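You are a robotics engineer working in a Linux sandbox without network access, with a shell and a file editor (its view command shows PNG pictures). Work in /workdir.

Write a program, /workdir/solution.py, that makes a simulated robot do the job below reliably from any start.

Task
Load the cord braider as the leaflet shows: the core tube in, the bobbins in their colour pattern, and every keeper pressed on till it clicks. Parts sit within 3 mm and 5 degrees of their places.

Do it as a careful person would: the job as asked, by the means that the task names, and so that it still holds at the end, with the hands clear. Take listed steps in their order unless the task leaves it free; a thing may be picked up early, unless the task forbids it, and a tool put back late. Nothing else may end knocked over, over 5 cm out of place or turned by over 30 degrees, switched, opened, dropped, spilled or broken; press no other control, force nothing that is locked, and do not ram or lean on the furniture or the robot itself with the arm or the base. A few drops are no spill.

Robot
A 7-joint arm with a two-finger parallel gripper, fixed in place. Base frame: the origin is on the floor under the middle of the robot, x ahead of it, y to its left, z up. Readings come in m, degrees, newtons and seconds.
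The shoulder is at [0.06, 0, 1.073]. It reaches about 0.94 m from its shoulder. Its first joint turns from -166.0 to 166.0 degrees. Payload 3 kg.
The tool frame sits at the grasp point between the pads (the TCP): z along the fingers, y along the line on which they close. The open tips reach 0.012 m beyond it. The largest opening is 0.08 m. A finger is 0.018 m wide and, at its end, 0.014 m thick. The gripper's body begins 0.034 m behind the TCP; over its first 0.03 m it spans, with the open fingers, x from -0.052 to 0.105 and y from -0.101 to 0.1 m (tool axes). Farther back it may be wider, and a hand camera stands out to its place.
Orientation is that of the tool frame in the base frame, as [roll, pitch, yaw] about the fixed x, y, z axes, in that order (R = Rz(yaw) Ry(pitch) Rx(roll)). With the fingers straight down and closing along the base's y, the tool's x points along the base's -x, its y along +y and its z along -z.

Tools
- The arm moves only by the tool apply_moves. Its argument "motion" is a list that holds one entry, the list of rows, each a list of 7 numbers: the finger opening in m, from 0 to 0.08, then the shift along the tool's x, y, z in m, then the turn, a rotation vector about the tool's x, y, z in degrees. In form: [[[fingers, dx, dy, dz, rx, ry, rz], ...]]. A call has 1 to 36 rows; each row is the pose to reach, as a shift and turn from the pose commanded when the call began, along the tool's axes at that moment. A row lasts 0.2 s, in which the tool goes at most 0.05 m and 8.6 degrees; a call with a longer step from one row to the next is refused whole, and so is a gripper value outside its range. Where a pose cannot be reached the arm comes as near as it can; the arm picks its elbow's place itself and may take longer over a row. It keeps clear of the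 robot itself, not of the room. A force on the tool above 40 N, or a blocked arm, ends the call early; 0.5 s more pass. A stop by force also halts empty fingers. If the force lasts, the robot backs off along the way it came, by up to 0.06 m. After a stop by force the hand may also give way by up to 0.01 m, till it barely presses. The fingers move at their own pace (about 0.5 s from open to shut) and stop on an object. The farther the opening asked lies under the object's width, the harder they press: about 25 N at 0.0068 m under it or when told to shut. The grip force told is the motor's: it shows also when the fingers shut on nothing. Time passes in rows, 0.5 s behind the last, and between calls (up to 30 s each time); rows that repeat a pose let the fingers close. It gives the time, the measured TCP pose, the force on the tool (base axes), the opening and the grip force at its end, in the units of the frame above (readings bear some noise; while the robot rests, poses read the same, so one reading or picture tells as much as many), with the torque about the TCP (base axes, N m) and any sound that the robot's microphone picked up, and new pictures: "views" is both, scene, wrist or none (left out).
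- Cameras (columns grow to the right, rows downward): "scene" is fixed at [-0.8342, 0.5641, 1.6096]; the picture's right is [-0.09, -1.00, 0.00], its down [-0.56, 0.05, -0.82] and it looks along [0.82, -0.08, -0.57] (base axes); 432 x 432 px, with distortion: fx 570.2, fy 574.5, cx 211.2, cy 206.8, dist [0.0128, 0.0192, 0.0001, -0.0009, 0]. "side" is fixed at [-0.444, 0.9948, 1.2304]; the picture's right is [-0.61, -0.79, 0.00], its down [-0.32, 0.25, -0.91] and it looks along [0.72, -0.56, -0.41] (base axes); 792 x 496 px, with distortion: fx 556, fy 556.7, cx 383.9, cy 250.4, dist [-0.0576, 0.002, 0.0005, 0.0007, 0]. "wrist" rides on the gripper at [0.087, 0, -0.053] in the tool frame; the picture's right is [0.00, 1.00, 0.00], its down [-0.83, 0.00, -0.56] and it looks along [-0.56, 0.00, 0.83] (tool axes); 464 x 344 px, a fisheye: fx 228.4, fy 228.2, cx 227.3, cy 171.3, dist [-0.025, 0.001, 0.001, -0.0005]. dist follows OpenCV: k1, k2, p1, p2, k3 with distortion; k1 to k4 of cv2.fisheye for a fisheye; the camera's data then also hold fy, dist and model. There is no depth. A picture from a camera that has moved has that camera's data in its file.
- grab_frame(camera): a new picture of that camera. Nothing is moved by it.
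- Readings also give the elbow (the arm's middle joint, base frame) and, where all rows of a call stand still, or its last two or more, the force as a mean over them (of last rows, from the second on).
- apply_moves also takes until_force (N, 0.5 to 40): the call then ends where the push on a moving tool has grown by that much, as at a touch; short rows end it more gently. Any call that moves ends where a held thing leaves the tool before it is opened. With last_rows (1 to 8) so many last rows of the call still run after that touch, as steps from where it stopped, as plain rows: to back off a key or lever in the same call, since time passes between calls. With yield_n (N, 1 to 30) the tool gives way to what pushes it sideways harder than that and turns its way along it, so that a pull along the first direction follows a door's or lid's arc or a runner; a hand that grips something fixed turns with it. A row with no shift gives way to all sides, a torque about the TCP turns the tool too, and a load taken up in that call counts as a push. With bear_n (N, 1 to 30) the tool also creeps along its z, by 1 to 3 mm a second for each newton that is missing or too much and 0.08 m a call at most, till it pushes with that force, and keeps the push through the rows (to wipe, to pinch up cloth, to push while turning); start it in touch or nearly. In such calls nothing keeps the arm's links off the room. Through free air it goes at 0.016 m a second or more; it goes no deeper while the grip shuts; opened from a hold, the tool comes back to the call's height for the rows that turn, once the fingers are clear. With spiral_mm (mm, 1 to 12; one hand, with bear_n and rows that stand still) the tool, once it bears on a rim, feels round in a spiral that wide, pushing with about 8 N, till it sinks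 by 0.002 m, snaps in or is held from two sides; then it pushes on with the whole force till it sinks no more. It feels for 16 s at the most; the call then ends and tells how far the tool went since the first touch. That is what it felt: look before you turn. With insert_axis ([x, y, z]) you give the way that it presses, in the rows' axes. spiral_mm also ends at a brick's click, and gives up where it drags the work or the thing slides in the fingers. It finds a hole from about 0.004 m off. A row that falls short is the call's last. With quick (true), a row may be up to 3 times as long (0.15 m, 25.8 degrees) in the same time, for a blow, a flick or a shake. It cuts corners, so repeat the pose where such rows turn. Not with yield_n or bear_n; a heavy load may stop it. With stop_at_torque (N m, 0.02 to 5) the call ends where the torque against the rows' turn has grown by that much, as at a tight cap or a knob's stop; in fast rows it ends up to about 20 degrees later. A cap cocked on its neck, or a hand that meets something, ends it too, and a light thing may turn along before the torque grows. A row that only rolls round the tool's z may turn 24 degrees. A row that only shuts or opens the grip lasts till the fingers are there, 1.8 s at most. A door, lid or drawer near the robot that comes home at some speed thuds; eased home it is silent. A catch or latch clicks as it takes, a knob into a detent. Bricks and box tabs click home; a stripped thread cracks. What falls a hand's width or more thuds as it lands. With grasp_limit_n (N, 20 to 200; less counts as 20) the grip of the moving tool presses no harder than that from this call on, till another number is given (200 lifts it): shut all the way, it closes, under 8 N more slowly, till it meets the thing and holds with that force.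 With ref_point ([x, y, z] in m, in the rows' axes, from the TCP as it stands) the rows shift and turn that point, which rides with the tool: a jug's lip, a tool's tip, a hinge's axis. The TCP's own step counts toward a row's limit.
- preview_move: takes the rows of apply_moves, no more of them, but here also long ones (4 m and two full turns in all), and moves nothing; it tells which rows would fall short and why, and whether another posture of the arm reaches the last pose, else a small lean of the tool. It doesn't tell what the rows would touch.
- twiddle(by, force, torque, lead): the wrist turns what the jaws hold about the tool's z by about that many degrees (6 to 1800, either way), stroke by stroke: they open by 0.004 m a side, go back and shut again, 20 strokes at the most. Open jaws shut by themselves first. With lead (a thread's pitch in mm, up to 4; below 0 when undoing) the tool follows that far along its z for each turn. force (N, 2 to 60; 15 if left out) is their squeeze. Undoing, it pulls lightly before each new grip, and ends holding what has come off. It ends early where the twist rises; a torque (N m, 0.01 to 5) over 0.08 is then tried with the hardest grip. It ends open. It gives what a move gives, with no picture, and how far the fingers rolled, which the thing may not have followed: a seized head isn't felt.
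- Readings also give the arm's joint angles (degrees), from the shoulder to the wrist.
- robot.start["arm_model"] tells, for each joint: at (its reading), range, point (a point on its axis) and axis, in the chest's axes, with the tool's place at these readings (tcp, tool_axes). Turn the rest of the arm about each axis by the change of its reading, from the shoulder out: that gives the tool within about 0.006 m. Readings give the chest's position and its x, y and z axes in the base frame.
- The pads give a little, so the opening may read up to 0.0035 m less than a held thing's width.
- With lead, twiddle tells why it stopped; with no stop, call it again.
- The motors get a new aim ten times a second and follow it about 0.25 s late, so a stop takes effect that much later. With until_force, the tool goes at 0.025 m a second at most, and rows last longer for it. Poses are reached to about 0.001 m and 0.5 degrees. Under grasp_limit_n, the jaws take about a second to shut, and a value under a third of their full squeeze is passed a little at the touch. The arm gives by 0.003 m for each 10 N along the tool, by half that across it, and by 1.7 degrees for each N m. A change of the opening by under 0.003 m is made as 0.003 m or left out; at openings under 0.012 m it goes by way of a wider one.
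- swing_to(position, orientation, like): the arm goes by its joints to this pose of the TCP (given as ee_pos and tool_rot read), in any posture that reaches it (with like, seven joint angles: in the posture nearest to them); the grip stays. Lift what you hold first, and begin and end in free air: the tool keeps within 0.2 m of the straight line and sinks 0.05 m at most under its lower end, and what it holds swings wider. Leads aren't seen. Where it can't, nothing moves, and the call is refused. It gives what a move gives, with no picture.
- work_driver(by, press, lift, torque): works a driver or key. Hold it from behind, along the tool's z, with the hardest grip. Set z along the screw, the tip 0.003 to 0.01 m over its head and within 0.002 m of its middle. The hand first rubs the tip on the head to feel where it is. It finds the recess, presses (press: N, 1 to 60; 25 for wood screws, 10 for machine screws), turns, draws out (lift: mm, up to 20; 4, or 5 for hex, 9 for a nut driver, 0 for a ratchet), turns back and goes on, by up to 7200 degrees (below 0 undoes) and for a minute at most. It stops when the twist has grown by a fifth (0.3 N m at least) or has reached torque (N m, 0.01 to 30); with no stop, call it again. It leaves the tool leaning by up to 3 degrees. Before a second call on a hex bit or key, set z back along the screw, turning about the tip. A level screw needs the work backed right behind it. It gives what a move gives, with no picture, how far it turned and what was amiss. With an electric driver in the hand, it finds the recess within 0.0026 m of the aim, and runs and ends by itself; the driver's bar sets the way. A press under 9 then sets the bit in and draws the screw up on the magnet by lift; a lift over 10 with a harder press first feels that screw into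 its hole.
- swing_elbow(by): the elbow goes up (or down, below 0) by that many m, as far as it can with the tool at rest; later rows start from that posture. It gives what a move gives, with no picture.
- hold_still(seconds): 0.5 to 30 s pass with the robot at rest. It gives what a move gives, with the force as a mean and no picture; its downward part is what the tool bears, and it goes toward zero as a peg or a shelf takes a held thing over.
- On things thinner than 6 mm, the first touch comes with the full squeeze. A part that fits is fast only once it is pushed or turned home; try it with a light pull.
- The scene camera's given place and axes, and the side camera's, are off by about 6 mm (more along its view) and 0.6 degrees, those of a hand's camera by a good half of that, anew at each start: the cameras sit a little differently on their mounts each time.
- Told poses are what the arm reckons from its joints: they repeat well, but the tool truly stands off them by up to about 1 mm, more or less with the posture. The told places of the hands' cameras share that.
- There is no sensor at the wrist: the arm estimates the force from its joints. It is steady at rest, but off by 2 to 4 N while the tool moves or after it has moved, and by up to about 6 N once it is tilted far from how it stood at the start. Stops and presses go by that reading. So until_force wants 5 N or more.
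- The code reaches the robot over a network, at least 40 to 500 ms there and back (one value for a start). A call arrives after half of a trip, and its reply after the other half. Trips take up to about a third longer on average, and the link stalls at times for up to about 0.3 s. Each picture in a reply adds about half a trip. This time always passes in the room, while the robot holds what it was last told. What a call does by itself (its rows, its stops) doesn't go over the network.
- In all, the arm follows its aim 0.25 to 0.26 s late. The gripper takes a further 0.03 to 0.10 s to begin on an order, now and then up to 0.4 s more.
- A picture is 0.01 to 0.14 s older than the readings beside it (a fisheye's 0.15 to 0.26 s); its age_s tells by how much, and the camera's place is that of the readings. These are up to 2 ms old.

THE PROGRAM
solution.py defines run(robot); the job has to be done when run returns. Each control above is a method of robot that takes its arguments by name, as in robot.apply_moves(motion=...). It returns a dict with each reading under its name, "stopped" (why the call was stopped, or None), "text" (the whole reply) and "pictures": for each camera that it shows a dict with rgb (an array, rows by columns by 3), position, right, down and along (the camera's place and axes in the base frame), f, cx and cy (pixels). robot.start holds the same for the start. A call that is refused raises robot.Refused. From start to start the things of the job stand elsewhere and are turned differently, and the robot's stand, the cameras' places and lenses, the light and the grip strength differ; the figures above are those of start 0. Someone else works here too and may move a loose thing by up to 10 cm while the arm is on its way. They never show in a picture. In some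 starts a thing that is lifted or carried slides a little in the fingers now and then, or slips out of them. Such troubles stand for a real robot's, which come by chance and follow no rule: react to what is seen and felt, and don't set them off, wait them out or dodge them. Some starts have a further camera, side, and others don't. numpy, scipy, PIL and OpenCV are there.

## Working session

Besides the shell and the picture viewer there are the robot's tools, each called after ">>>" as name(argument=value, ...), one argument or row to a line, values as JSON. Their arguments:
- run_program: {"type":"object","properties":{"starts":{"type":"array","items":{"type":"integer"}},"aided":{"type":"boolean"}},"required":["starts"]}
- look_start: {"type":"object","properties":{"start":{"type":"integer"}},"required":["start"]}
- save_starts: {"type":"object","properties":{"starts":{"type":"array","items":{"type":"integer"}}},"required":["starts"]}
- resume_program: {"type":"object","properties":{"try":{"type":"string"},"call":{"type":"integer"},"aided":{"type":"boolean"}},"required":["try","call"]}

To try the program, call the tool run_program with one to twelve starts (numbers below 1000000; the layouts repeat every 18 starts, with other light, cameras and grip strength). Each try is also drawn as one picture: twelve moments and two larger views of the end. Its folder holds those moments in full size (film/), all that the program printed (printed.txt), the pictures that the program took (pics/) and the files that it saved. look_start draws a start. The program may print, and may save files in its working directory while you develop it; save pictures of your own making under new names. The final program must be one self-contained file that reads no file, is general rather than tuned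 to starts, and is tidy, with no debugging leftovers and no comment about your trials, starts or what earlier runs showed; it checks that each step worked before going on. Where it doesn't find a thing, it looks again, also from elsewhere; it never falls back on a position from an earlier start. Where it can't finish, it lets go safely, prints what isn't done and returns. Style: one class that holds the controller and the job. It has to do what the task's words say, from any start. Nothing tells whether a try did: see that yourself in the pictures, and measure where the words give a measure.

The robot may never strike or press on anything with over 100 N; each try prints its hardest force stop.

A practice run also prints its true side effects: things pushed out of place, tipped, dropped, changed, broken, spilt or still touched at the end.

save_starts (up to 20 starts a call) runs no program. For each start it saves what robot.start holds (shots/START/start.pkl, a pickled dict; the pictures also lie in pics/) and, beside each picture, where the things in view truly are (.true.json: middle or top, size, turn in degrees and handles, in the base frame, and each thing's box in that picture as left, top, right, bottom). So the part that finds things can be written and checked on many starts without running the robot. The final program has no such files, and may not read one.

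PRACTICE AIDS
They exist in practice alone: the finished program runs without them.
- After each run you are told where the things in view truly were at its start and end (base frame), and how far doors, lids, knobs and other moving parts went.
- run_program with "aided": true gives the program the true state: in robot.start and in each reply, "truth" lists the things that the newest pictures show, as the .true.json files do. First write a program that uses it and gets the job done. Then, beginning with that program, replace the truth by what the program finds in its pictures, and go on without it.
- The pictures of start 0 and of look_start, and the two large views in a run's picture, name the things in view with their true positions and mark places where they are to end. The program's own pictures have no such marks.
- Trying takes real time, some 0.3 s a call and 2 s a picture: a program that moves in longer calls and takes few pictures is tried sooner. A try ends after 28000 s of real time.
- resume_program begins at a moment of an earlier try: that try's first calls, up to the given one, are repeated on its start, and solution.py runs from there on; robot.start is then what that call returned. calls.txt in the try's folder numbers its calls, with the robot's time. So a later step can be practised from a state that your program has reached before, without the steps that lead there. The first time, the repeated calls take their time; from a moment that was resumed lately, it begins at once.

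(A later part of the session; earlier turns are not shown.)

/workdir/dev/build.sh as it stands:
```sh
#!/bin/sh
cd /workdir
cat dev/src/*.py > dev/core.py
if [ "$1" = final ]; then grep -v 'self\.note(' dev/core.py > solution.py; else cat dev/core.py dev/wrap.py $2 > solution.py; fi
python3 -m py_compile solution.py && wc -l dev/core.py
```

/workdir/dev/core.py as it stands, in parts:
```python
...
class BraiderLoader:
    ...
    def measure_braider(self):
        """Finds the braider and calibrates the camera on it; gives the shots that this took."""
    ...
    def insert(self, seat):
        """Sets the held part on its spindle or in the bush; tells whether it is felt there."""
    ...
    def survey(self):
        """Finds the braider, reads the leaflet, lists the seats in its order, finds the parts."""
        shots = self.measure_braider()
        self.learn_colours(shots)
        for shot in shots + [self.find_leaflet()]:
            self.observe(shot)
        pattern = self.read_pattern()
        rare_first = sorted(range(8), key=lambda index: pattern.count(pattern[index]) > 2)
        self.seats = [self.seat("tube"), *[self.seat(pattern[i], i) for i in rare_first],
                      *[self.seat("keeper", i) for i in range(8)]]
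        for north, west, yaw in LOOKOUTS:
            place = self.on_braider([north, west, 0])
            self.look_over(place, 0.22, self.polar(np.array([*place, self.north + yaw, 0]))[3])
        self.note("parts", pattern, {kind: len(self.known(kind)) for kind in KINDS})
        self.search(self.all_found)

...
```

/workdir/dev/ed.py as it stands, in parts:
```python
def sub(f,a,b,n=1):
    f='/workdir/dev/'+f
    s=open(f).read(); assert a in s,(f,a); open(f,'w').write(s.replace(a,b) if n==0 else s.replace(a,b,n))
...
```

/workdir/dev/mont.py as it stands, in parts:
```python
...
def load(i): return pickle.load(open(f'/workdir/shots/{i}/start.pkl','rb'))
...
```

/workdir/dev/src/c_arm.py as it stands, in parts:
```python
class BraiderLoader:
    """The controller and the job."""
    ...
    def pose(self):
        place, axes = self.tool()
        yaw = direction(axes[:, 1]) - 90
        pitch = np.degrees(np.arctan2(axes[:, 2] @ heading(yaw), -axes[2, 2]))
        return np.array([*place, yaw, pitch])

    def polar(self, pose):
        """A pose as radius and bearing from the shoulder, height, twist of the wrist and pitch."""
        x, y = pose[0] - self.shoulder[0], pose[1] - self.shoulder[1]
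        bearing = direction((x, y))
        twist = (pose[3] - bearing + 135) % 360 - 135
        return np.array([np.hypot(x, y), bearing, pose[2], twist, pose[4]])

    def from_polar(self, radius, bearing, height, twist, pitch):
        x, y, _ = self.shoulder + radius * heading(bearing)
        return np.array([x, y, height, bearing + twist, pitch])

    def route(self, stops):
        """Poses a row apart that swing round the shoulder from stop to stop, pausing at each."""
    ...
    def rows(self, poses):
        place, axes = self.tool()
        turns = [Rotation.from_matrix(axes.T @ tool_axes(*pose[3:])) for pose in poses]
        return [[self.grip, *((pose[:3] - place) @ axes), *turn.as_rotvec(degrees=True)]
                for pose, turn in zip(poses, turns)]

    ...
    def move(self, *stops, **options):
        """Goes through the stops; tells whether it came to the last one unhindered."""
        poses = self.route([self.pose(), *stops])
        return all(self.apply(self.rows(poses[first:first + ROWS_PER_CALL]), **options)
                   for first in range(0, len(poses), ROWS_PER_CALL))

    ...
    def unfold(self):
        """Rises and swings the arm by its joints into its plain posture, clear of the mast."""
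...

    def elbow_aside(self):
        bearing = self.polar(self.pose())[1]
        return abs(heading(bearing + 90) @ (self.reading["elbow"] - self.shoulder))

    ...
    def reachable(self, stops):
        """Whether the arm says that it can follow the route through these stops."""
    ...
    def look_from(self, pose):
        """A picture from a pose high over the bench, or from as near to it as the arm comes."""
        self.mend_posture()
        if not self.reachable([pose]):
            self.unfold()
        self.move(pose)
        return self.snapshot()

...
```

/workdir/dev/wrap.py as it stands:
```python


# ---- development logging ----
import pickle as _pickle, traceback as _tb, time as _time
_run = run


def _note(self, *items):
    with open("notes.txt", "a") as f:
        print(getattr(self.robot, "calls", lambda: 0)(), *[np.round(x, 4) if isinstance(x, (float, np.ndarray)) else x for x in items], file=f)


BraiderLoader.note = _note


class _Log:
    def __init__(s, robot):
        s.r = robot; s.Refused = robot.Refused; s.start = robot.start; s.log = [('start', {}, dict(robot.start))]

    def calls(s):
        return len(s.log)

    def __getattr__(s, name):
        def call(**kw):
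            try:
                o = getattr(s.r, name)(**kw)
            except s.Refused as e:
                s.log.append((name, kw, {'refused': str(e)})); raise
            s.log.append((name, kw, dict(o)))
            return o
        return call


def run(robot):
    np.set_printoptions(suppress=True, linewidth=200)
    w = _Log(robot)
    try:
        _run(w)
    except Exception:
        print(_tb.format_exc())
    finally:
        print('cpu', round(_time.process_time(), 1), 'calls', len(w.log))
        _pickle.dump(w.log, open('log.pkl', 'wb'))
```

```bash
cd /workdir; for d in runs/027_start*; do echo $d; cut -c1-200 $d/notes.txt; done
```

```text
runs/027_start50
1 elbow 0.1277 [0.4, -29.4, -51.4, 134.0, -24.5, 67.4, -37.1]
2   elbow then 0.0167 [-46.6, -17.8, -9.6, 135.0, -3.3, 62.6, -54.3]
35 calibrated [ 0.4717 -0.2313  0.7826] 314.7866 [-0.0012 -0.0039 -0.0002 -0.3023  0.2021 -0.0886  0.7646 -0.0301  0.1495 -0.0018] 0.1155 2674
36 flipped [  0.4726 -29.7058   0.9833 165.2054  -0.2   ] [-28.5, -5.9, -1.1, 139.6, -0.3, 46.2, -164.9]
37   raised [  0.4501 -29.6865   0.9897 165.0861  -0.2   ] [-28.4, -10.2, -1.3, 143.4, -0.5, 46.7, -164.7]
38   swung [  0.4203 -29.706    1.0598   0.106   -0.    ] [-32.3, -21.3, 2.4, 142.9, 1.1, 58.4, -1.0] None
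61 parts ['red', 'red', 'gold', 'red', 'red', 'gold', 'red', 'white'] {'holder': 1, 'tube': 1, 'red': 6, 'gold': 2, 'white': 1, 'keeper': 8}
runs/027_start79
22 elbow 0.0861 [-74.0, -28.6, 32.8, 153.9, 19.3, 52.2, -82.8]
23   elbow then 0.0647 [-67.0, -26.6, 25.8, 154.1, 14.6, 51.0, -79.1]
35 calibrated [ 0.4017 -0.232   0.7836] 314.7919 [ 0.0008  0.0033 -0.0012 -0.2507  0.3451  0.0537  0.4755 -0.3618  0.3822 -0.0023] 0.1164 2681
38 elbow 0.099 [-75.8, -25.8, 44.5, 154.6, 26.1, 39.4, -7.3]
39   elbow then 0.0182 [-43.0, -19.5, 9.7, 155.6, 3.0, 36.0, 9.3]
60 parts ['red', 'red', 'gold', 'red', 'red', 'gold', 'red', 'white'] {'holder': 1, 'tube': 1, 'red': 5, 'gold': 2, 'white': 2, 'keeper': 8}
runs/027_start82
1 elbow 0.1852 [54.6, -43.3, 49.1, 132.5, 31.5, 80.6, 88.9]
2   elbow then 0.1863 [54.6, -43.3, 49.1, 132.5, 31.5, 80.6, 88.9]
2 flipped [   0.4154  116.7994    1.1405 -116.7993    0.1   ] [54.6, -43.3, 49.1, 132.5, 31.5, 80.6, 88.9]
3   raised [   0.4154  116.7871    1.1405 -116.787     0.1   ] [54.6, -43.3, 49.1, 132.5, 31.5, 80.6, 88.9]
4   swung [   0.4154  116.7871    1.1405 -116.787     0.1   ] [54.6, -43.3, 49.1, 132.5, 31.5, 80.6, 88.9] None
5 flipped [   0.4154  116.7871    1.1405 -116.787     0.1   ] [54.6, -43.3, 49.1, 132.5, 31.5, 80.6, 88.9]
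6   raised [   0.4154  116.7994    1.1405 -116.7993    0.1   ] [54.6, -43.3, 49.1, 132.5, 31.5, 80.6, 88.9]
7   swung [   0.4154  116.7994    1.1405 -116.7993    0.1   ] [54.6, -43.3, 49.1, 132.5, 31.5, 80.6, 88.9] None
9 elbow 0.2826 [-2.4, -88.3, 53.1, 122.0, 68.0, 121.1, 50.0]
10   elbow then 0.2826 [-2.4, -88.4, 53.1, 122.1, 68.0, 121.0, 50.0]
10 flipped [   0.4468  104.0425    1.1401 -104.6306   -1.7001] [-2.4, -88.4, 53.1, 122.1, 68.0, 121.0, 50.0]
11   raised [   0.4467  104.0456    1.1401 -104.6485   -1.7   ] [-2.1, -88.6, 53.0, 122.5, 68.3, 120.7, 50.1]
12   swung [   0.4467  104.0456    1.1401 -104.6485   -1.7   ] [-2.1, -88.6, 53.0, 122.5, 68.3, 120.7, 50.1] None
13 flipped [   0.4467  104.0456    1.1401 -104.6485   -1.7   ] [-2.1, -88.6, 53.0, 122.5, 68.3, 120.7, 50.1]
14   raised [   0.4467  104.0456    1.1401 -104.6485   -1.7   ] [-2.1, -88.6, 53.0, 122.5, 68.3, 120.7, 50.1]
15   swung [   0.4467  104.0456    1.1401 -104.6485   -1.7   ] [-2.1, -88.6, 53.0, 122.5, 68.3, 120.7, 50.1] None
17 elbow 0.2812 [-7.1, -91.4, 53.2, 122.2, 71.2, 122.5, 48.5]
18   elbow then 0.2812 [-7.1, -91.4, 53.2, 122.2, 71.2, 122.5, 48.5]
18 flipped [   0.4543  101.0923    1.1304 -103.3954   -1.8   ] [-7.1, -91.4, 53.2, 122.2, 71.2, 122.5, 48.5]
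19   raised [   0.4497  101.0001    1.1303 -103.3032   -1.8   ] [-6.7, -91.6, 52.9, 123.0, 70.7, 122.5, 48.1]
20   swung [   0.4497  101.0001    1.1303 -103.3032   -1.8   ] [-6.7, -91.6, 52.9, 123.0, 70.7, 122.5, 48.1] None
21 flipped [   0.4497  101.0001    1.1303 -103.3032   -1.8   ] [-6.7, -91.6, 52.9, 123.0, 70.7, 122.5, 48.1]
22   raised [   0.4497  101.0001    1.1303 -103.3032   -1.8   ] [-6.7, -91.6, 53.0, 122.9, 70.7, 122.5, 48.1]
23   swung [   0.4497  101.0001    1.1303 -103.3032   -1.8   ] [-6.7, -91.6, 53.0, 122.9, 70.7, 122.5, 48.1] None
25 elbow 0.2829 [-6.9, -91.5, 53.3, 123.1, 70.9, 122.2, 47.8]
26   elbow then 0.2829 [-6.9, -91.6, 53.3, 123.1, 70.9, 122.2, 47.8]
26 flipped [   0.4505  100.5642    1.128  -102.8673   -1.8   ] [-6.9, -91.6, 53.3, 123.1, 70.9, 122.2, 47.8]
27   raised [   0.4507  100.5744    1.128  -102.8618   -1.8001] [-7.1, -91.3, 53.4, 122.7, 70.5, 122.4, 47.8]
28   swung [   0.4507  100.5744    1.128  -102.8618   -1.8001] [-7.1, -91.3, 53.4, 122.7, 70.5, 122.4, 47.8] None
29 flipped [   0.4507  100.5744    1.128  -102.8618   -1.8001] [-7.1, -91.3, 53.4, 122.7, 70.5, 122.4, 47.8]
30   raised [   0.4507  100.5744    1.128  -102.8618   -1.8001] [-7.1, -91.3, 53.4, 122.7, 70.5, 122.4, 47.8]
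31   swung [   0.4507  100.5744    1.128  -102.8618   -1.8001] [-7.1, -91.3, 53.4, 122.7, 70.5, 122.4, 47.8] None
33 elbow 0.282 [-7.2, -91.3, 53.5, 122.7, 70.5, 122.4, 47.6]
34   elbow then 0.282 [-7.2, -91.3, 53.4, 122.7, 70.5, 122.4, 47.6]
34 flipped [   0.4502  100.4289    1.1279 -102.7163   -1.8001] [-7.2, -91.3, 53.4, 122.7, 70.5, 122.4, 47.6]
35   raised [   0.4503  100.4414    1.1279 -102.7289   -1.8001] [-7.2, -91.3, 53.4, 122.7, 70.5, 122.4, 47.6]
36   swung [   0.4503  100.4414    1.1279 -102.7289   -1.8001] [-7.2, -91.3, 53.4, 122.7, 70.5, 122.4, 47.6] None
37 flipped [   0.4503  100.4414    1.1279 -102.7289   -1.8001] [-7.2, -91.3, 53.4, 122.7, 70.5, 122.4, 47.6]
38   raised [   0.4503  100.4414    1.1279 -102.7289   -1.8001] [-7.2, -91.3, 53.4, 122.7, 70.5, 122.4, 47.6]
39   swung [   0.4503  100.4414    1.1279 -102.7289   -1.8001] [-7.2, -91.3, 53.4, 122.7, 70.5, 122.4, 47.6] None
41 elbow 0.282 [-7.2, -91.3, 53.4, 122.7, 70.5, 122.4, 47.6]
42   elbow then 0.282 [-7.2, -91.3, 53.4, 122.7, 70.5, 122.4, 47.6]
42 flipped [   0.4502  100.4289    1.1279 -102.7163   -1.8001] [-7.2, -91.3, 53.4, 122.7, 70.5, 122.4, 47.6]
43   raised [   0.4503  100.4414    1.1279 -102.7289   -1.8001] [-7.2, -91.3, 53.4, 122.7, 70.5, 122.4, 47.6]
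44   swung [   0.4503  100.4414    1.1279 -102.7289   -1.8001] [-7.2, -91.3, 53.4, 122.7, 70.5, 122.4, 47.6] None
45 flipped [   0.4503  100.4414    1.1279 -102.7289   -1.8001] [-7.2, -91.3, 53.4, 122.7, 70.5, 122.4, 47.6]
46   raised [   0.4502  100.4289    1.1279 -102.7163   -1.8001] [-7.2, -91.3, 53.4, 122.7, 70.5, 122.4, 47.6]
47   swung [   0.4502  100.4289    1.1279 -102.7163   -1.8001] [-7.2, -91.3, 53.4, 122.7, 70.5, 122.4, 47.6] None
49 elbow 0.282 [-7.2, -91.3, 53.4, 122.7, 70.5, 122.4, 47.6]
50   elbow then 0.282 [-7.2, -91.3, 53.4, 122.7, 70.5, 122.4, 47.6]
50 flipped [   0.4503  100.4414    1.1279 -102.7289   -1.8001] [-7.2, -91.3, 53.4, 122.7, 70.5, 122.4, 47.6]
51   raised [   0.4503  100.4414    1.1279 -102.7289   -1.8001] [-7.2, -91.3, 53.4, 122.7, 70.5, 122.4, 47.6]
52   swung [   0.4503  100.4414    1.1279 -102.7289   -1.8001] [-7.2, -91.3, 53.4, 122.7, 70.5, 122.4, 47.6] None
53 flipped [   0.4503  100.4414    1.1279 -102.7289   -1.8001] [-7.2, -91.3, 53.4, 122.7, 70.5, 122.4, 47.6]
54   raised [   0.4503  100.4414    1.1279 -102.7289   -1.8001] [-7.2, -91.3, 53.4, 122.7, 70.5, 122.4, 47.6]
55   swung [   0.4503  100.4414    1.1279 -102.7289   -1.8001] [-7.2, -91.3, 53.4, 122.7, 70.5, 122.4, 47.6] None
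57 elbow 0.282 [-7.2, -91.3, 53.4, 122.7, 70.5, 122.4, 47.6]
58   elbow then 0.282 [-7.2, -91.3, 53.4, 122.7, 70.5, 122.4, 47.6]
58 flipped [   0.4503  100.4414    1.1279 -102.7289   -1.8001] [-7.2, -91.3, 53.4, 122.7, 70.5, 122.4, 47.6]
59   raised [   0.4502  100.4289    1.1279 -102.7163   -1.8001] [-7.2, -91.3, 53.4, 122.7, 70.5, 122.4, 47.6]
60   swung [   0.4502  100.4289    1.1279 -102.7163   -1.8001] [-7.2, -91.3, 53.4, 122.7, 70.5, 122.4, 47.6] None
61 flipped [   0.4502  100.4289    1.1279 -102.7163   -1.8001] [-7.2, -91.3, 53.4, 122.7, 70.5, 122.4, 47.6]
62   raised [   0.4503  100.4414    1.1279 -102.7289   -1.8001] [-7.2, -91.3, 53.4, 122.7, 70.5, 122.4, 47.6]
63   swung [   0.4503  100.4414    1.1279 -102.7289   -1.8001] [-7.2, -91.3, 53.4, 122.7, 70.5, 122.4, 47.6] None
65 elbow 0.282 [-7.2, -91.3, 53.4, 122.7, 70.5, 122.4, 47.6]
66   elbow then 0.282 [-7.2, -91.3, 53.4, 122.7, 70.5, 122.4, 47.6]
66 flipped [   0.4503  100.4414    1.1279 -102.7289   -1.8001] [-7.2, -91.3, 53.4, 122.7, 70.5, 122.4, 47.6]
67   raised [   0.4503  100.4414    1.1279 -102.7289   -1.8001] [-7.2, -91.3, 53.4, 122.7, 70.5, 122.4, 47.6]
68   swung [   0.4503  100.4414    1.1279 -102.7289   -1.8001] [-7.2, -91.3, 53.4, 122.7, 70.5, 122.4, 47.6] None
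69 flipped [   0.4503  100.4414    1.1279 -102.7289   -1.8001] [-7.2, -91.3, 53.4, 122.7, 70.5, 122.4, 47.6]
70   raised [   0.4503  100.4414    1.1279 -102.7289   -1.8001] [-7.2, -91.3, 53.4, 122.7, 70.5, 122.4, 47.6]
71   swung [   0.4503  100.4414    1.1279 -102.7289   -1.8001] [-7.2, -91.3, 53.4, 122.7, 70.5, 122.4, 47.6] None
73 elbow 0.282 [-7.2, -91.3, 53.4, 122.7, 70.5, 122.4, 47.6]
74   elbow then 0.282 [-7.2, -91.3, 53.4, 122.7, 70.5, 122.4, 47.6]
74 flipped [   0.4502  100.4289    1.1279 -102.7163   -1.8001] [-7.2, -91.3, 53.4, 122.7, 70.5, 122.4, 47.6]
75   raised [   0.4503  100.4414    1.1279 -102.7289   -1.8001] [-7.2, -91.3, 53.4, 122.7, 70.5, 122.4, 47.6]
76   swung [   0.4503  100.4414    1.1279 -102.7289   -1.8001] [-7.2, -91.3, 53.4, 122.7, 70.5, 122.4, 47.6] None
77 flipped [   0.4503  100.4414    1.1279 -102.7289   -1.8001] [-7.2, -91.3, 53.4, 122.7, 70.5, 122.4, 47.6]
78   raised [   0.4503  100.4414    1.1279 -102.7289   -1.8001] [-7.2, -91.3, 53.4, 122.7, 70.5, 122.4, 47.6]
79   swung [   0.4503  100.4414    1.1279 -102.7289   -1.8001] [-7.2, -91.3, 53.4, 122.7, 70.5, 122.4, 47.6] None
81 elbow 0.282 [-7.2, -91.3, 53.4, 122.7, 70.5, 122.4, 47.6]
82   elbow then 0.282 [-7.2, -91.3, 53.4, 122.7, 70.5, 122.4, 47.6]
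82 flipped [   0.4503  100.4414    1.1279 -102.7289   -1.8001] [-7.2, -91.3, 53.4, 122.7, 70.5, 122.4, 47.6]
83   raised [   0.4502  100.4289    1.1279 -102.7163   -1.8001] [-7.2, -91.3, 53.4, 122.7, 70.5, 122.4, 47.6]
84   swung [   0.4502  100.4289    1.1279 -102.7163   -1.8001] [-7.2, -91.3, 53.4, 122.7, 70.5, 122.4, 47.6] None
85 flipped [   0.4502  100.4289    1.1279 -102.7163   -1.8001] [-7.2, -91.3, 53.4, 122.7, 70.5, 122.4, 47.6]
86   raised [   0.4502  100.4289    1.1279 -102.7163   -1.8001] [-7.2, -91.3, 53.4, 122.7, 70.5, 122.4, 47.6]
87   swung [   0.4502  100.4289    1.1279 -102.7163   -1.8001] [-7.2, -91.3, 53.4, 122.7, 70.5, 122.4, 47.6] None
89 calibrated [0.3749 0.4709 0.7765] 45.0792 [ 0.0002 -0.0004 -0.0002  0.0389  0.0856 -0.1827  0.9701 -0.2016 -0.8779  0.0007] 0.1772 1515
89 elbow 0.282 [-7.2, -91.3, 53.4, 122.7, 70.5, 122.4, 47.6]
90   elbow then 0.282 [-7.2, -91.3, 53.4, 122.7, 70.5, 122.4, 47.6]
90 flipped [   0.4503  100.4414    1.1279 -102.7289   -1.8001] [-7.2, -91.3, 53.4, 122.7, 70.5, 122.4, 47.6]
91   raised [   0.4502  100.4289    1.1279 -102.7163   -1.8001] [-7.2, -91.3, 53.4, 122.7, 70.5, 122.4, 47.6]
92   swung [   0.4502  100.4289    1.1279 -102.7163   -1.8001] [-7.2, -91.3, 53.4, 122.7, 70.5, 122.4, 47.6] None
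93 flipped [   0.4502  100.4289    1.1279 -102.7163   -1.8001] [-7.2, -91.3, 53.4, 122.7, 70.5, 122.4, 47.6]
94   raised [   0.4503  100.4414    1.1279 -102.7289   -1.8001] [-7.2, -91.3, 53.4, 122.7, 70.5, 122.4, 47.6]
95   swung [   0.4503  100.4414    1.1279 -102.7289   -1.8001] [-7.2, -91.3, 53.4, 122.7, 70.5, 122.4, 47.6] None
97 elbow 0.2827 [-7.4, -91.1, 53.7, 122.8, 70.5, 122.0, 46.9]
98   elbow then 0.2827 [-7.4, -91.2, 53.7, 122.8, 70.5, 122.0, 46.9]
98 flipped [   0.4509  100.0787    1.1263 -101.8661   -1.8001] [-7.4, -91.2, 53.7, 122.8, 70.5, 122.0, 46.9]
99   raised [   0.4509  100.0787    1.1263 -101.8661   -1.8001] [-7.4, -91.2, 53.7, 122.8, 70.5, 122.0, 46.9]
100   swung [   0.4509  100.0787    1.1263 -101.8661   -1.8001] [-7.4, -91.2, 53.7, 122.8, 70.5, 122.0, 46.9] None
103 elbow 0.2827 [-7.4, -91.2, 53.7, 122.8, 70.5, 122.0, 46.9]
104   elbow then 0.2827 [-7.4, -91.2, 53.7, 122.8, 70.5, 122.0, 46.9]
104 flipped [   0.4509  100.0787    1.1263 -101.8661   -1.8001] [-7.4, -91.2, 53.7, 122.8, 70.5, 122.0, 46.9]
105   raised [   0.4509  100.0787    1.1263 -101.8661   -1.8001] [-7.4, -91.2, 53.7, 122.8, 70.5, 122.0, 46.9]
106   swung [   0.4509  100.0787    1.1263 -101.8661   -1.8001] [-7.4, -91.2, 53.7, 122.8, 70.5, 122.0, 46.9] None
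109 elbow 0.2827 [-7.4, -91.2, 53.7, 122.8, 70.5, 122.0, 46.9]
110   elbow then 0.2827 [-7.4, -91.2, 53.7, 122.8, 70.5, 122.0, 46.9]
110 flipped [   0.4509  100.0787    1.1263 -101.8661   -1.8001] [-7.4, -91.2, 53.7, 122.8, 70.5, 122.0, 46.9]
111   raised [   0.4509  100.0787    1.1263 -101.8661   -1.8001] [-7.4, -91.2, 53.7, 122.8, 70.5, 122.0, 46.9]
112   swung [   0.4509  100.0787    1.1263 -101.8661   -1.8001] [-7.4, -91.2, 53.7, 122.8, 70.5, 122.0, 46.9] None
115 elbow 0.2827 [-7.4, -91.2, 53.7, 122.8, 70.5, 122.0, 46.9]
116   elbow then 0.2827 [-7.4, -91.2, 53.7, 122.8, 70.5, 122.0, 46.9]
116 flipped [   0.4509  100.0787    1.1263 -101.8661   -1.8001] [-7.4, -91.2, 53.7, 122.8, 70.5, 122.0, 46.9]
117   raised [   0.4509  100.0787    1.1263 -101.8661   -1.8001] [-7.4, -91.2, 53.7, 122.8, 70.5, 122.0, 46.9]
118   swung [   0.4509  100.0787    1.1263 -101.8661   -1.8001] [-7.4, -91.2, 53.7, 122.8, 70.5, 122.0, 46.9] None
121 elbow 0.2827 [-7.4, -91.2, 53.7, 122.8, 70.5, 122.0, 46.9]
122   elbow then 0.2827 [-7.4, -91.2, 53.7, 122.8, 70.5, 122.0, 46.9]
122 flipped [   0.4509  100.0787    1.1263 -101.8661   -1.8001] [-7.4, -91.2, 53.7, 122.8, 70.5, 122.0, 46.9]
123   raised [   0.4509  100.0787    1.1263 -101.8661   -1.8001] [-7.4, -91.2, 53.7, 122.8, 70.5, 122.0, 46.9]
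124   swung [   0.4509  100.0787    1.1263 -101.8661   -1.8001] [-7.4, -91.2, 53.7, 122.8, 70.5, 122.0, 46.9] None
127 elbow 0.2827 [-7.4, -91.2, 53.7, 122.8, 70.5, 122.0, 46.9]
128   elbow then 0.2827 [-7.4, -91.2, 53.7, 122.8, 70.5, 122.0, 46.9]
128 flipped [   0.4509  100.0787    1.1263 -101.8661   -1.8001] [-7.4, -91.2, 53.7, 122.8, 70.5, 122.0, 46.9]
129   raised [   0.4509  100.0787    1.1263 -101.8661   -1.8001] [-7.4, -91.2, 53.7, 122.8, 70.5, 122.0, 46.9]
130   swung [   0.4509  100.0787    1.1263 -101.8661   -1.8001] [-7.4, -91.2, 53.7, 122.8, 70.5, 122.0, 46.9] None
133 elbow 0.2827 [-7.4, -91.2, 53.7, 122.8, 70.5, 122.0, 46.9]
134   elbow then 0.2827 [-7.4, -91.2, 53.7, 122.8, 70.5, 122.0, 46.9]
134 flipped [   0.4509  100.0787    1.1263 -101.8661   -1.8001] [-7.4, -91.2, 53.7, 122.8, 70.5, 122.0, 46.9]
135   raised [   0.4509  100.0787    1.1263 -101.8661   -1.8001] [-7.4, -91.2, 53.7, 122.8, 70.5, 122.0, 46.9]
136   swung [   0.4509  100.0787    1.1263 -101.8661   -1.8001] [-7.4, -91.2, 53.7, 122.8, 70.5, 122.0, 46.9] None
runs/027_start84
1 elbow 0.1332 [53.1, -44.8, -31.5, 154.1, -23.4, 67.8, 38.7]
2   elbow then 0.002 [19.3, -38.4, -0.7, 155.1, -0.4, 63.1, 18.8]
32 elbow 0.0825 [19.8, 33.1, 37.2, 104.0, -24.9, 51.0, -126.8]
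33   elbow then 0.0602 [27.7, 30.3, 28.0, 104.5, -18.0, 49.3, -130.8]
36 calibrated [0.4086 0.507  0.7837] 45.0217 [ 0.0011 -0.0008 -0.007  -0.3596  0.1469  0.2089  0.5293  0.2592  0.0487 -0.0018] 0.1111 2655
60 parts ['red', 'red', 'gold', 'red', 'red', 'gold', 'red', 'white'] {'holder': 1, 'tube': 1, 'red': 5, 'gold': 2, 'white': 1, 'keeper': 8}
```

```bash
cd /workdir; cat > dev/x.py <<'E'

def _run(robot):
    j = BraiderLoader(robot)
    p = j.polar(j.pose())
    def pic(n): cv2.imwrite(f"side{n}.png", robot.grab_frame(camera="side")["pictures"]["side"]["rgb"][:, :, ::-1])
    j.move(j.from_polar(p[0], p[1], 0.95, p[3], 0)); pic(0)
    print(j.polar(j.pose()).round(3), j.reading["joint angles"], j.reading["elbow"])
    j.move(j.from_polar(p[0], p[1] - 12, 0.95, p[3] + 12, 0)); pic(1)
    print(j.polar(j.pose()).round(3), j.reading["joint angles"], j.reading["elbow"])
E
sh dev/build.sh dev dev/x.py
```

```text
1546 dev/core.py
```

>>> run_program(
  starts=[82],
  aided=true,
)

```text
start 82: the program ran to its end; ended at 5 s after 4 calls; force stops 0; side effects: none; picture: runs/028_start82/film.png
truly, at the start (base frame, m): red bobbin middle [0.013, 0.713, 0.766], turned 15.0 degrees; gold bobbin middle [0.359, 0.73, 0.766], turned 23.0 degrees; red bobbin middle [0.221, 0.664, 0.766], turned -133.0 degrees; white bobbin middle [0.21, 0.814, 0.766], turned -153.0 degrees; red bobbin middle [0.122, 0.574, 0.766], turned -119.0 degrees; red bobbin middle [0.153, 0.504, 0.766], turned 102.0 degrees; gold bobbin middle [0.09, 0.783, 0.766], turned -144.0 degrees; red bobbin middle [0.204, 0.571, 0.766], turned -48.0 degrees; brass core tube middle [0.673, 0.299, 0.775], turned -45.0 degrees; bobbin keeper middle [0.467, 0.31, 0.748], turned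 -116.0 degrees; bobbin keeper middle [0.382, 0.306, 0.748], turned 112.0 degrees; bobbin keeper middle [0.774, 0.387, 0.748], turned -125.0 degrees; bobbin keeper middle [0.325, 0.295, 0.748], turned -93.0 degrees; bobbin keeper middle [0.577, 0.489, 0.748], turned 16.0 degrees; bobbin keeper middle [0.507, 0.328, 0.748], turned -130.0 degrees; bobbin keeper middle [0.333, 0.681, 0.748], turned 84.0 degrees
truly, at the end (base frame, m): red bobbin middle [0.013, 0.713, 0.766], turned 15.0 degrees; gold bobbin middle [0.359, 0.73, 0.766], turned 23.0 degrees; red bobbin middle [0.221, 0.664, 0.766], turned -133.0 degrees; white bobbin middle [0.21, 0.814, 0.766], turned -153.0 degrees; red bobbin middle [0.122, 0.574, 0.766], turned -119.0 degrees; red bobbin middle [0.153, 0.504, 0.766], turned 102.0 degrees; gold bobbin middle [0.09, 0.783, 0.766], turned -144.0 degrees; red bobbin middle [0.204, 0.571, 0.766], turned -48.0 degrees; brass core tube middle [0.673, 0.299, 0.775], turned -45.0 degrees; bobbin keeper middle [0.467, 0.31, 0.748], turned -116.0 degrees; bobbin keeper middle [0.382, 0.306, 0.748], turned 112.0 degrees; bobbin keeper middle [0.774, 0.387, 0.748], turned -125.0 degrees; bobbin keeper middle [0.325, 0.295, 0.748], turned -93.0 degrees; bobbin keeper middle [0.577, 0.489, 0.748], turned 16.0 degrees; bobbin keeper middle [0.507, 0.328, 0.748], turned -130.0 degrees; bobbin keeper middle [0.333, 0.681, 0.748], turned 84.0 degrees
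[   0.415  116.707    0.95  -116.707    0.1  ] [39.1, -50.5, 77.8, 146.9, 57.1, 63.6, 75.7] [-0.171, -0.0841, 1.2881]
[   0.415  106.164    0.95  -106.064   -0.   ] [19.8, -86.1, 77.5, 144.4, 77.6, 94.1, 54.4] [-0.263, -0.0312, 1.1119]
cpu 0.5 calls 5
```

```bash
cd /workdir; python3 -c "
import cv2,numpy as np
cv2.imwrite('dev/a.png',np.hstack([cv2.imread(f'runs/028_start82/side{i}.png') for i in (0,1)]))"
```

```text
(no output)
```

View /workdir/dev/a.png

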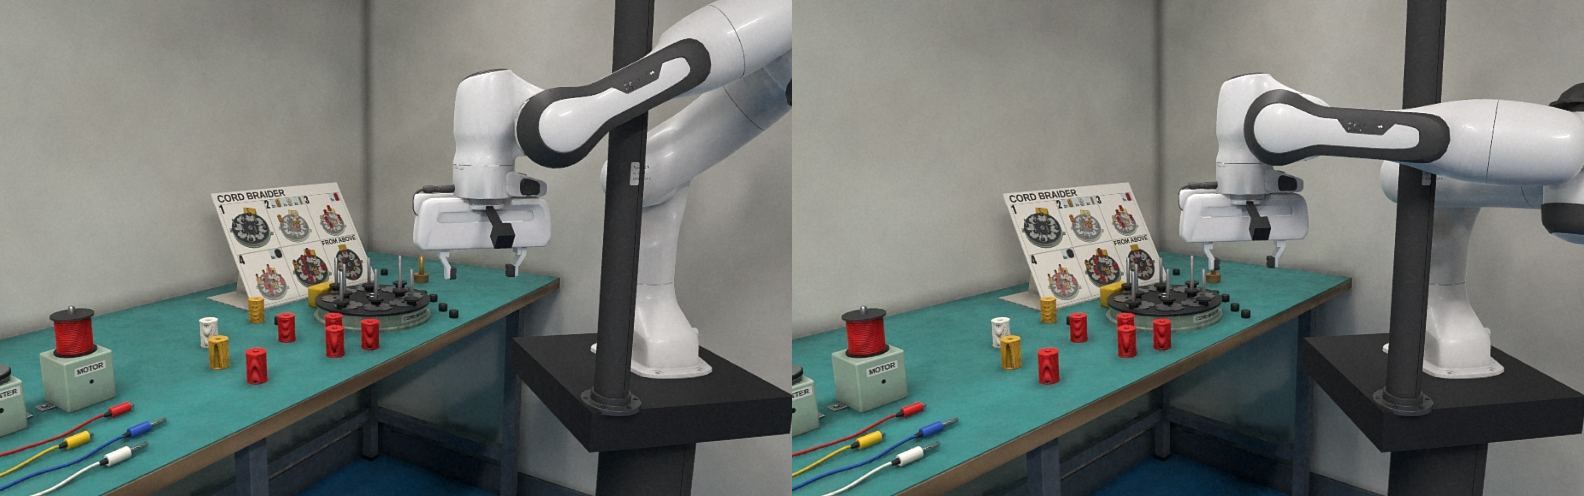

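```bash
cd /workdir; python3 - <<'E'
import numpy as np, json, cv2
def ray(f,u,v):
    c=json.load(open(f)); K=np.array([[c['f'],0,c['cx']],[0,c['fy'],c['cy']],[0,0,1]])
    un=cv2.fisheye.undistortPoints if c['model']=='fisheye' else cv2.undistortPoints
    x,y=un(np.array([[[u,v]]],float),K,np.array(c['dist'],float))[0,0]
    r=np.array(c['along'])+np.array(c['right'])*x+np.array(c['down'])*y
    return np.array(c['position']),r/np.linalg.norm(r)
R=[ray('runs/023_start82/pics/000_side.json',611,400),ray('runs/023_start82/pics/000_wrist.json',131,72)]
A=sum(np.eye(3)-np.outer(r,r) for p,r in R); b=sum((np.eye(3)-np.outer(r,r))@p for p,r in R); x=np.linalg.solve(A,b)
print(x,[np.linalg.norm(np.cross(x-p,r)).round(3) for p,r in R])
im=cv2.imread('runs/023_start82/pics/000_wrist.png'); a=cv2.resize((255*(im/255.)**0.6).astype(np.uint8),None,fx=2,fy=2)
b=cv2.resize(cv2.imread('shots/17/pics/000_side.png')[60:404,380:612],None,fx=2,fy=2)
c=cv2.resize(cv2.imread('shots/5/pics/000_side.png')[60:404,340:572],None,fx=2,fy=2)
cv2.imwrite('dev/a.png',np.hstack([a,b,c]))
E
```

```text
[-0.15385822  0.16790331  0.74016288] [np.float64(0.004), np.float64(0.004)]
```

View /workdir/dev/a.png

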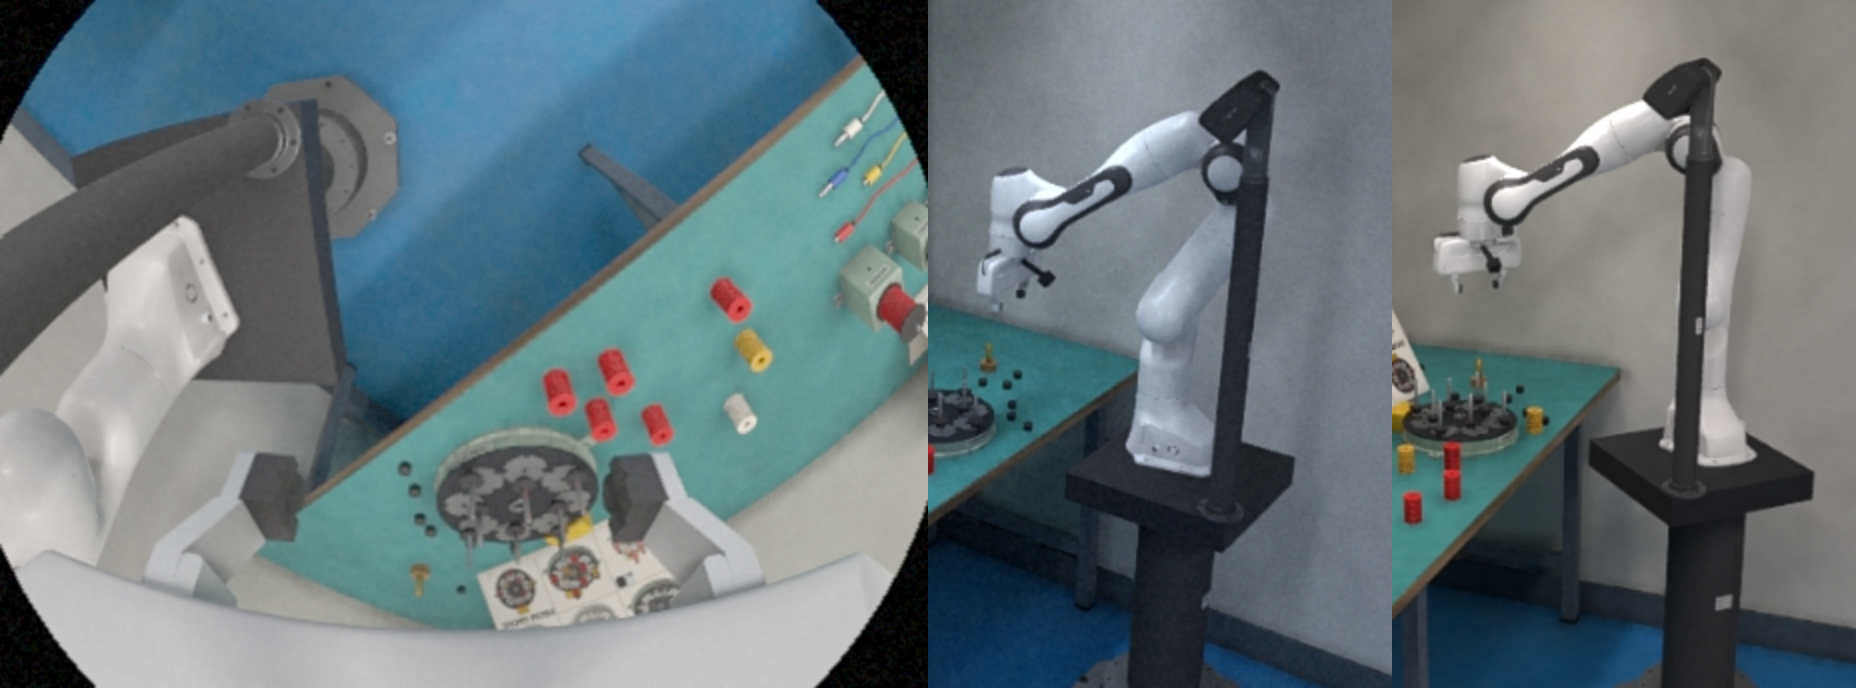

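```bash
cd /workdir; python3 - <<'E'
import numpy as np, json, cv2
def ray(f,u,v):
    c=json.load(open(f)); K=np.array([[c['f'],0,c['cx']],[0,c['fy'],c['cy']],[0,0,1]])
    un=cv2.fisheye.undistortPoints if c['model']=='fisheye' else cv2.undistortPoints
    x,y=un(np.array([[[u,v]]],float),K,np.array(c['dist'],float))[0,0]
    r=np.array(c['along'])+np.array(c['right'])*x+np.array(c['down'])*y
    return np.array(c['position']),r/np.linalg.norm(r)
def tri(R):
    A=sum(np.eye(3)-np.outer(r,r) for p,r in R); b=sum((np.eye(3)-np.outer(r,r))@p for p,r in R); x=np.linalg.solve(A,b); return x.round(3),[round(np.linalg.norm(np.cross(x-p,r)),3) for p,r in R]
s='runs/023_start82/pics/000_side.json'; w='runs/023_start82/pics/000_wrist.json'
n1=np.cross(ray(s,611,400)[1],ray(s,634,10)[1]); n2=np.cross(ray(w,131,72)[1],ray(w,5,143)[1]); d=np.cross(n1,n2); print(d/d[2])
a='shots/17/pics/000_side.json'; b='shots/5/pics/000_side.json'
print('top',tri([ray(a,547,97),ray(b,340+(1708-1392)/2,60+62/2)]))
print('head',tri([ray(a,380+(1215-928)/2,60+125/2),ray(b,340+(1660-1392)/2,60+102/2)]))
print('collar',tri([ray(a,380+(1253-928)/2,60+183/2),ray(b,340+(1700-1392)/2,60+160/2)]))
print('foot',tri([ray(a,380+(1222-928)/2,60+510/2),ray(b,340+(1686-1392)/2,60+490/2)]))
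E
```

```text
[-0.03503571  0.02588923  1.        ]
top (array([-0.179,  0.2  ,  1.592]), [np.float64(0.004), np.float64(0.004)])
head (array([-0.134,  0.271,  1.515]), [np.float64(0.001), np.float64(0.001)])
collar (array([-0.188,  0.213,  1.412]), [np.float64(0.0), np.float64(0.0)])
foot (array([-0.192,  0.206,  0.756]), [np.float64(0.003), np.float64(0.003)])
```

```bash
cd /workdir; cat > dev/x.py <<'E'

def _run(robot):
    j = BraiderLoader(robot)
    def say(): print(j.polar(j.pose()).round(3), j.reading["joint angles"], j.reading["elbow"], j.reading.get("stopped"))
    for r, b, z, t in ((0.42, 175, 1.2, -30), (0.16, 175, 1.33, 0), (0.16, 75, 1.33, 0), (0.42, 75, 1.14, 0)):
        goal = j.from_polar(r, b, z, t, 0)
        poses = j.route([j.pose(), goal])
        t = robot.preview_move(motion=[np.array(j.rows(poses), float).tolist()])["text"]
        print(t[:40], t[-130:])
        j.move(goal); say()
    j.unfold(); say()
E
sh dev/build.sh dev dev/x.py
```

```text
1546 dev/core.py
```

>>> run_program(
  starts=[82],
  aided=true,
)

```text
start 82: the program ran to its end; ended at 15 s after 10 calls; force stops 0; side effects: none; picture: runs/029_start82/film.png
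truly, at the start (base frame, m): red bobbin middle [0.013, 0.713, 0.766], turned 15.0 degrees; gold bobbin middle [0.359, 0.73, 0.766], turned 23.0 degrees; red bobbin middle [0.221, 0.664, 0.766], turned -133.0 degrees; white bobbin middle [0.21, 0.814, 0.766], turned -153.0 degrees; red bobbin middle [0.122, 0.574, 0.766], turned -119.0 degrees; red bobbin middle [0.153, 0.504, 0.766], turned 102.0 degrees; gold bobbin middle [0.09, 0.783, 0.766], turned -144.0 degrees; red bobbin middle [0.204, 0.571, 0.766], turned -48.0 degrees; brass core tube middle [0.673, 0.299, 0.775], turned -45.0 degrees; bobbin keeper middle [0.467, 0.31, 0.748], turned -116.0 degrees; bobbin keeper middle [0.382, 0.306, 0.748], turned 112.0 degrees; bobbin keeper middle [0.774, 0.387, 0.748], turned -125.0 degrees; bobbin keeper middle [0.325, 0.295, 0.748], turned -93.0 degrees; bobbin keeper middle [0.577, 0.489, 0.748], turned 16.0 degrees; bobbin keeper middle [0.507, 0.328, 0.748], turned -130.0 degrees; bobbin keeper middle [0.333, 0.681, 0.748], turned 84.0 degrees
truly, at the end (base frame, m): red bobbin middle [0.013, 0.713, 0.766], turned 15.0 degrees; gold bobbin middle [0.359, 0.73, 0.766], turned 23.0 degrees; red bobbin middle [0.221, 0.664, 0.766], turned -133.0 degrees; white bobbin middle [0.21, 0.814, 0.766], turned -153.0 degrees; red bobbin middle [0.122, 0.574, 0.766], turned -119.0 degrees; red bobbin middle [0.153, 0.504, 0.766], turned 102.0 degrees; gold bobbin middle [0.09, 0.783, 0.766], turned -144.0 degrees; red bobbin middle [0.204, 0.571, 0.766], turned -48.0 degrees; brass core tube middle [0.673, 0.299, 0.775], turned -45.0 degrees; bobbin keeper middle [0.467, 0.31, 0.748], turned -116.0 degrees; bobbin keeper middle [0.382, 0.306, 0.748], turned 112.0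 degrees; bobbin keeper middle [0.774, 0.387, 0.748], turned -125.0 degrees; bobbin keeper middle [0.325, 0.295, 0.748], turned -93.0 degrees; bobbin keeper middle [0.577, 0.489, 0.748], turned 16.0 degrees; bobbin keeper middle [0.507, 0.328, 0.748], turned -130.0 degrees; bobbin keeper middle [0.333, 0.681, 0.748], turned 84.0 degrees
every row is in reach every row is in reach
[  0.419 174.995   1.2   -29.894  -0.1  ] [83.8, -67.7, 51.7, 120.4, 49.4, 107.6, -16.1] [-0.034, -0.264, 1.2399] None
every row is in reach every row is in reach
[  0.159 174.78    1.329   0.121   0.1  ] [107.6, -70.9, 15.8, 123.7, 18.6, 125.4, -51.0] [0.121, -0.2668, 1.2509] None
would fall short: row 3, 4, 5, 6, 7, 8,  1 (row 3: the arm would meet the robot's body; short by 0.017 m and 6.0 degrees; another posture of the arm reaches the last pose)
[  0.16  159.637   1.329   0.163   0.1  ] [100.5, -69.1, 14.8, 124.2, 16.7, 123.1, -44.6] [0.088, -0.2659, 1.26] None
would fall short: row 1, 2, 3, 4, 5, 6,  9 (row 1: the arm would meet the robot's body; short by 0.022 m and 5.0 degrees; another posture of the arm reaches the last pose)
[  0.16  159.717   1.329   0.083   0.1  ] [100.5, -69.1, 14.9, 124.2, 16.7, 123.1, -44.6] [0.088, -0.2659, 1.26] None
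[ 0.42  74.946  1.06   0.054 -0.1  ] [72.2, -21.3, 2.6, 142.8, 1.1, 58.6, -0.9] [0.045, -0.035, 1.397] None
cpu 0.4 calls 11
```

```bash
cd /workdir/dev; cat > /tmp/e.py <<'E'
import sys; sys.path.insert(0,'/workdir/dev')
from ed import *
sub('src/c_arm.py','''        if not self.reachable([pose]):
            self.unfold()
''','')
sub('src/c_arm.py','''    def elbow_aside(self):''','''    def leave_mast(self):
        """Frees an arm that lies hooked round the robot's mast: back, and high past its inside."""
        radius, bearing, height, _, _ = self.polar(self.pose())
        forward = [self.from_polar(radius, 75, height, -60, 0)]
        way_out = [self.from_polar(0.42, 175, self.shoulder[2] + 0.13, -30, 0),
                   self.from_polar(0.16, 175, self.shoulder[2] + 0.26, 0, 0)]
        if bearing > 90 and not self.reachable(forward) and self.reachable(way_out):
            self.move(*way_out)
            self.unfold()

    def elbow_aside(self):''')
sub('src/z_job.py','''        shots = self.measure_braider()
''','''        self.leave_mast()
        shots = self.measure_braider()
''')
E
python3 /tmp/e.py; cd ..; sh dev/build.sh dev; awk 'length>100 && !/self\.note\(/' dev/core.py
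```

```text
1555 dev/core.py
```

>>> save_starts(
  starts=[1000,1002,1003,1018,1020,1021,1036,1038,1039,1054,1056,1057,1072,1074,1075,1090,1092,1093,1108,1110],
)

```text
shots/1000: start.pkl, pics/000_scene.true.json, pics/000_wrist.true.json, pics/000_side.true.json
shots/1002: start.pkl, pics/000_scene.true.json, pics/000_wrist.true.json, pics/000_side.true.json
shots/1003: start.pkl, pics/000_scene.true.json, pics/000_wrist.true.json, pics/000_side.true.json
shots/1018: start.pkl, pics/000_scene.true.json, pics/000_wrist.true.json, pics/000_side.true.json
shots/1020: start.pkl, pics/000_scene.true.json, pics/000_wrist.true.json, pics/000_side.true.json
shots/1021: start.pkl, pics/000_scene.true.json, pics/000_wrist.true.json, pics/000_side.true.json
shots/1036: start.pkl, pics/000_scene.true.json, pics/000_wrist.true.json, pics/000_side.true.json
shots/1038: start.pkl, pics/000_scene.true.json, pics/000_wrist.true.json, pics/000_side.true.json
shots/1039: start.pkl, pics/000_scene.true.json, pics/000_wrist.true.json, pics/000_side.true.json
shots/1054: start.pkl, pics/000_scene.true.json, pics/000_wrist.true.json, pics/000_side.true.json
shots/1056: start.pkl, pics/000_scene.true.json, pics/000_wrist.true.json, pics/000_side.true.json
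shots/1057: start.pkl, pics/000_scene.true.json, pics/000_wrist.true.json, pics/000_side.true.json
shots/1072: start.pkl, pics/000_scene.true.json, pics/000_wrist.true.json, pics/000_side.true.json
shots/1074: start.pkl, pics/000_scene.true.json, pics/000_wrist.true.json, pics/000_side.true.json
shots/1075: start.pkl, pics/000_scene.true.json, pics/000_wrist.true.json, pics/000_side.true.json
shots/1090: start.pkl, pics/000_scene.true.json, pics/000_wrist.true.json, pics/000_side.true.json
shots/1092: start.pkl, pics/000_scene.true.json, pics/000_wrist.true.json, pics/000_side.true.json
shots/1093: start.pkl, pics/000_scene.true.json, pics/000_wrist.true.json, pics/000_side.true.json
shots/1108: start.pkl, pics/000_scene.true.json, pics/000_wrist.true.json, pics/000_side.true.json
shots/1110: start.pkl, pics/000_scene.true.json, pics/000_wrist.true.json, pics/000_side.true.json
```

```bash
cd /workdir; grep -n "leave_mast" dev/src/*.py solution.py; python3 - <<'E'
import pickle, glob, numpy as np
rows=[]
for f in glob.glob('/workdir/shots/*/start.pkl'):
    s=int(f.split('/')[-2]); o=pickle.load(open(f,'rb'))
    p=np.array(o['ee_pos']); sh=np.add(o['chest position'],o['arm_model']['point'][0])
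    b=np.arctan2(p[1]-sh[1],p[0]-sh[0]); aside=np.array([-np.sin(b),np.cos(b),0])@(np.array(o['elbow'])-sh)
    rows.append((round(np.degrees(b)),s,s%18,round(aside,3),round(np.hypot(*(p-sh)[:2]),3),p[2],o['joint angles']))
rows.sort(reverse=True)
for r in rows[:12]: print(*r)
print('...'); 
for r in rows[-3:]: print(*r)
print(len(rows))
E
```

```text
dev/src/c_arm.py:107:    def leave_mast(self):
dev/src/z_job.py:95:        self.leave_mast()
solution.py:497:    def leave_mast(self):
solution.py:1516:        self.leave_mast()
116 1108 10 0.0 0.537 1.0538 [106.5, -0.8, 9.0, 122.2, 0.1, 58.6, 115.4]
114 1000 10 0.024 0.506 1.0897 [83.2, -9.1, 29.4, 124.8, 5.0, 63.4, 110.1]
105 1090 10 0.082 0.453 1.0895 [60.9, -22.7, 40.0, 134.0, 15.9, 64.6, 91.7]
102 19 1 0.069 0.48 1.0801 [53.1, -17.5, 45.6, 130.4, 14.0, 62.8, 90.8]
99 1074 12 0.066 0.477 1.0716 [51.7, -16.9, 44.6, 131.6, 13.5, 61.3, 88.4]
98 1038 12 0.097 0.455 1.0954 [48.6, -24.6, 44.5, 132.9, 18.5, 66.3, 82.7]
92 1021 13 0.055 0.45 1.0863 [60.9, -20.1, 29.0, 135.0, 10.8, 63.1, 83.5]
92 2 2 0.067 0.407 1.0844 [65.3, -27.8, 24.5, 142.2, 12.4, 63.9, 81.6]
91 1072 10 0.066 0.378 1.1161 [69.5, -34.1, 18.7, 143.0, 11.1, 69.9, 81.3]
84 1092 12 0.004 0.528 1.1367 [77.0, -5.7, 7.0, 115.4, 0.8, 70.2, 83.6]
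82 15 15 0.012 0.363 1.094 [77.8, -34.5, 3.4, 148.3, 2.2, 66.1, 79.8]
78 22 4 0.001 0.462 1.1155 [77.2, -16.5, 0.7, 129.9, 0.2, 66.6, 77.8]
...
-27 21 3 -0.006 0.387 1.0884 [-25.0, -29.1, -1.9, 145.0, -0.9, 64.1, -26.3]
-33 32 14 -0.009 0.392 1.1343 [-30.0, -30.0, -2.6, 138.9, -1.4, 71.0, -31.8]
-60 7 7 -0.004 0.409 1.1062 [-58.5, -25.9, -1.6, 139.7, -0.7, 66.2, -59.4]
58
```

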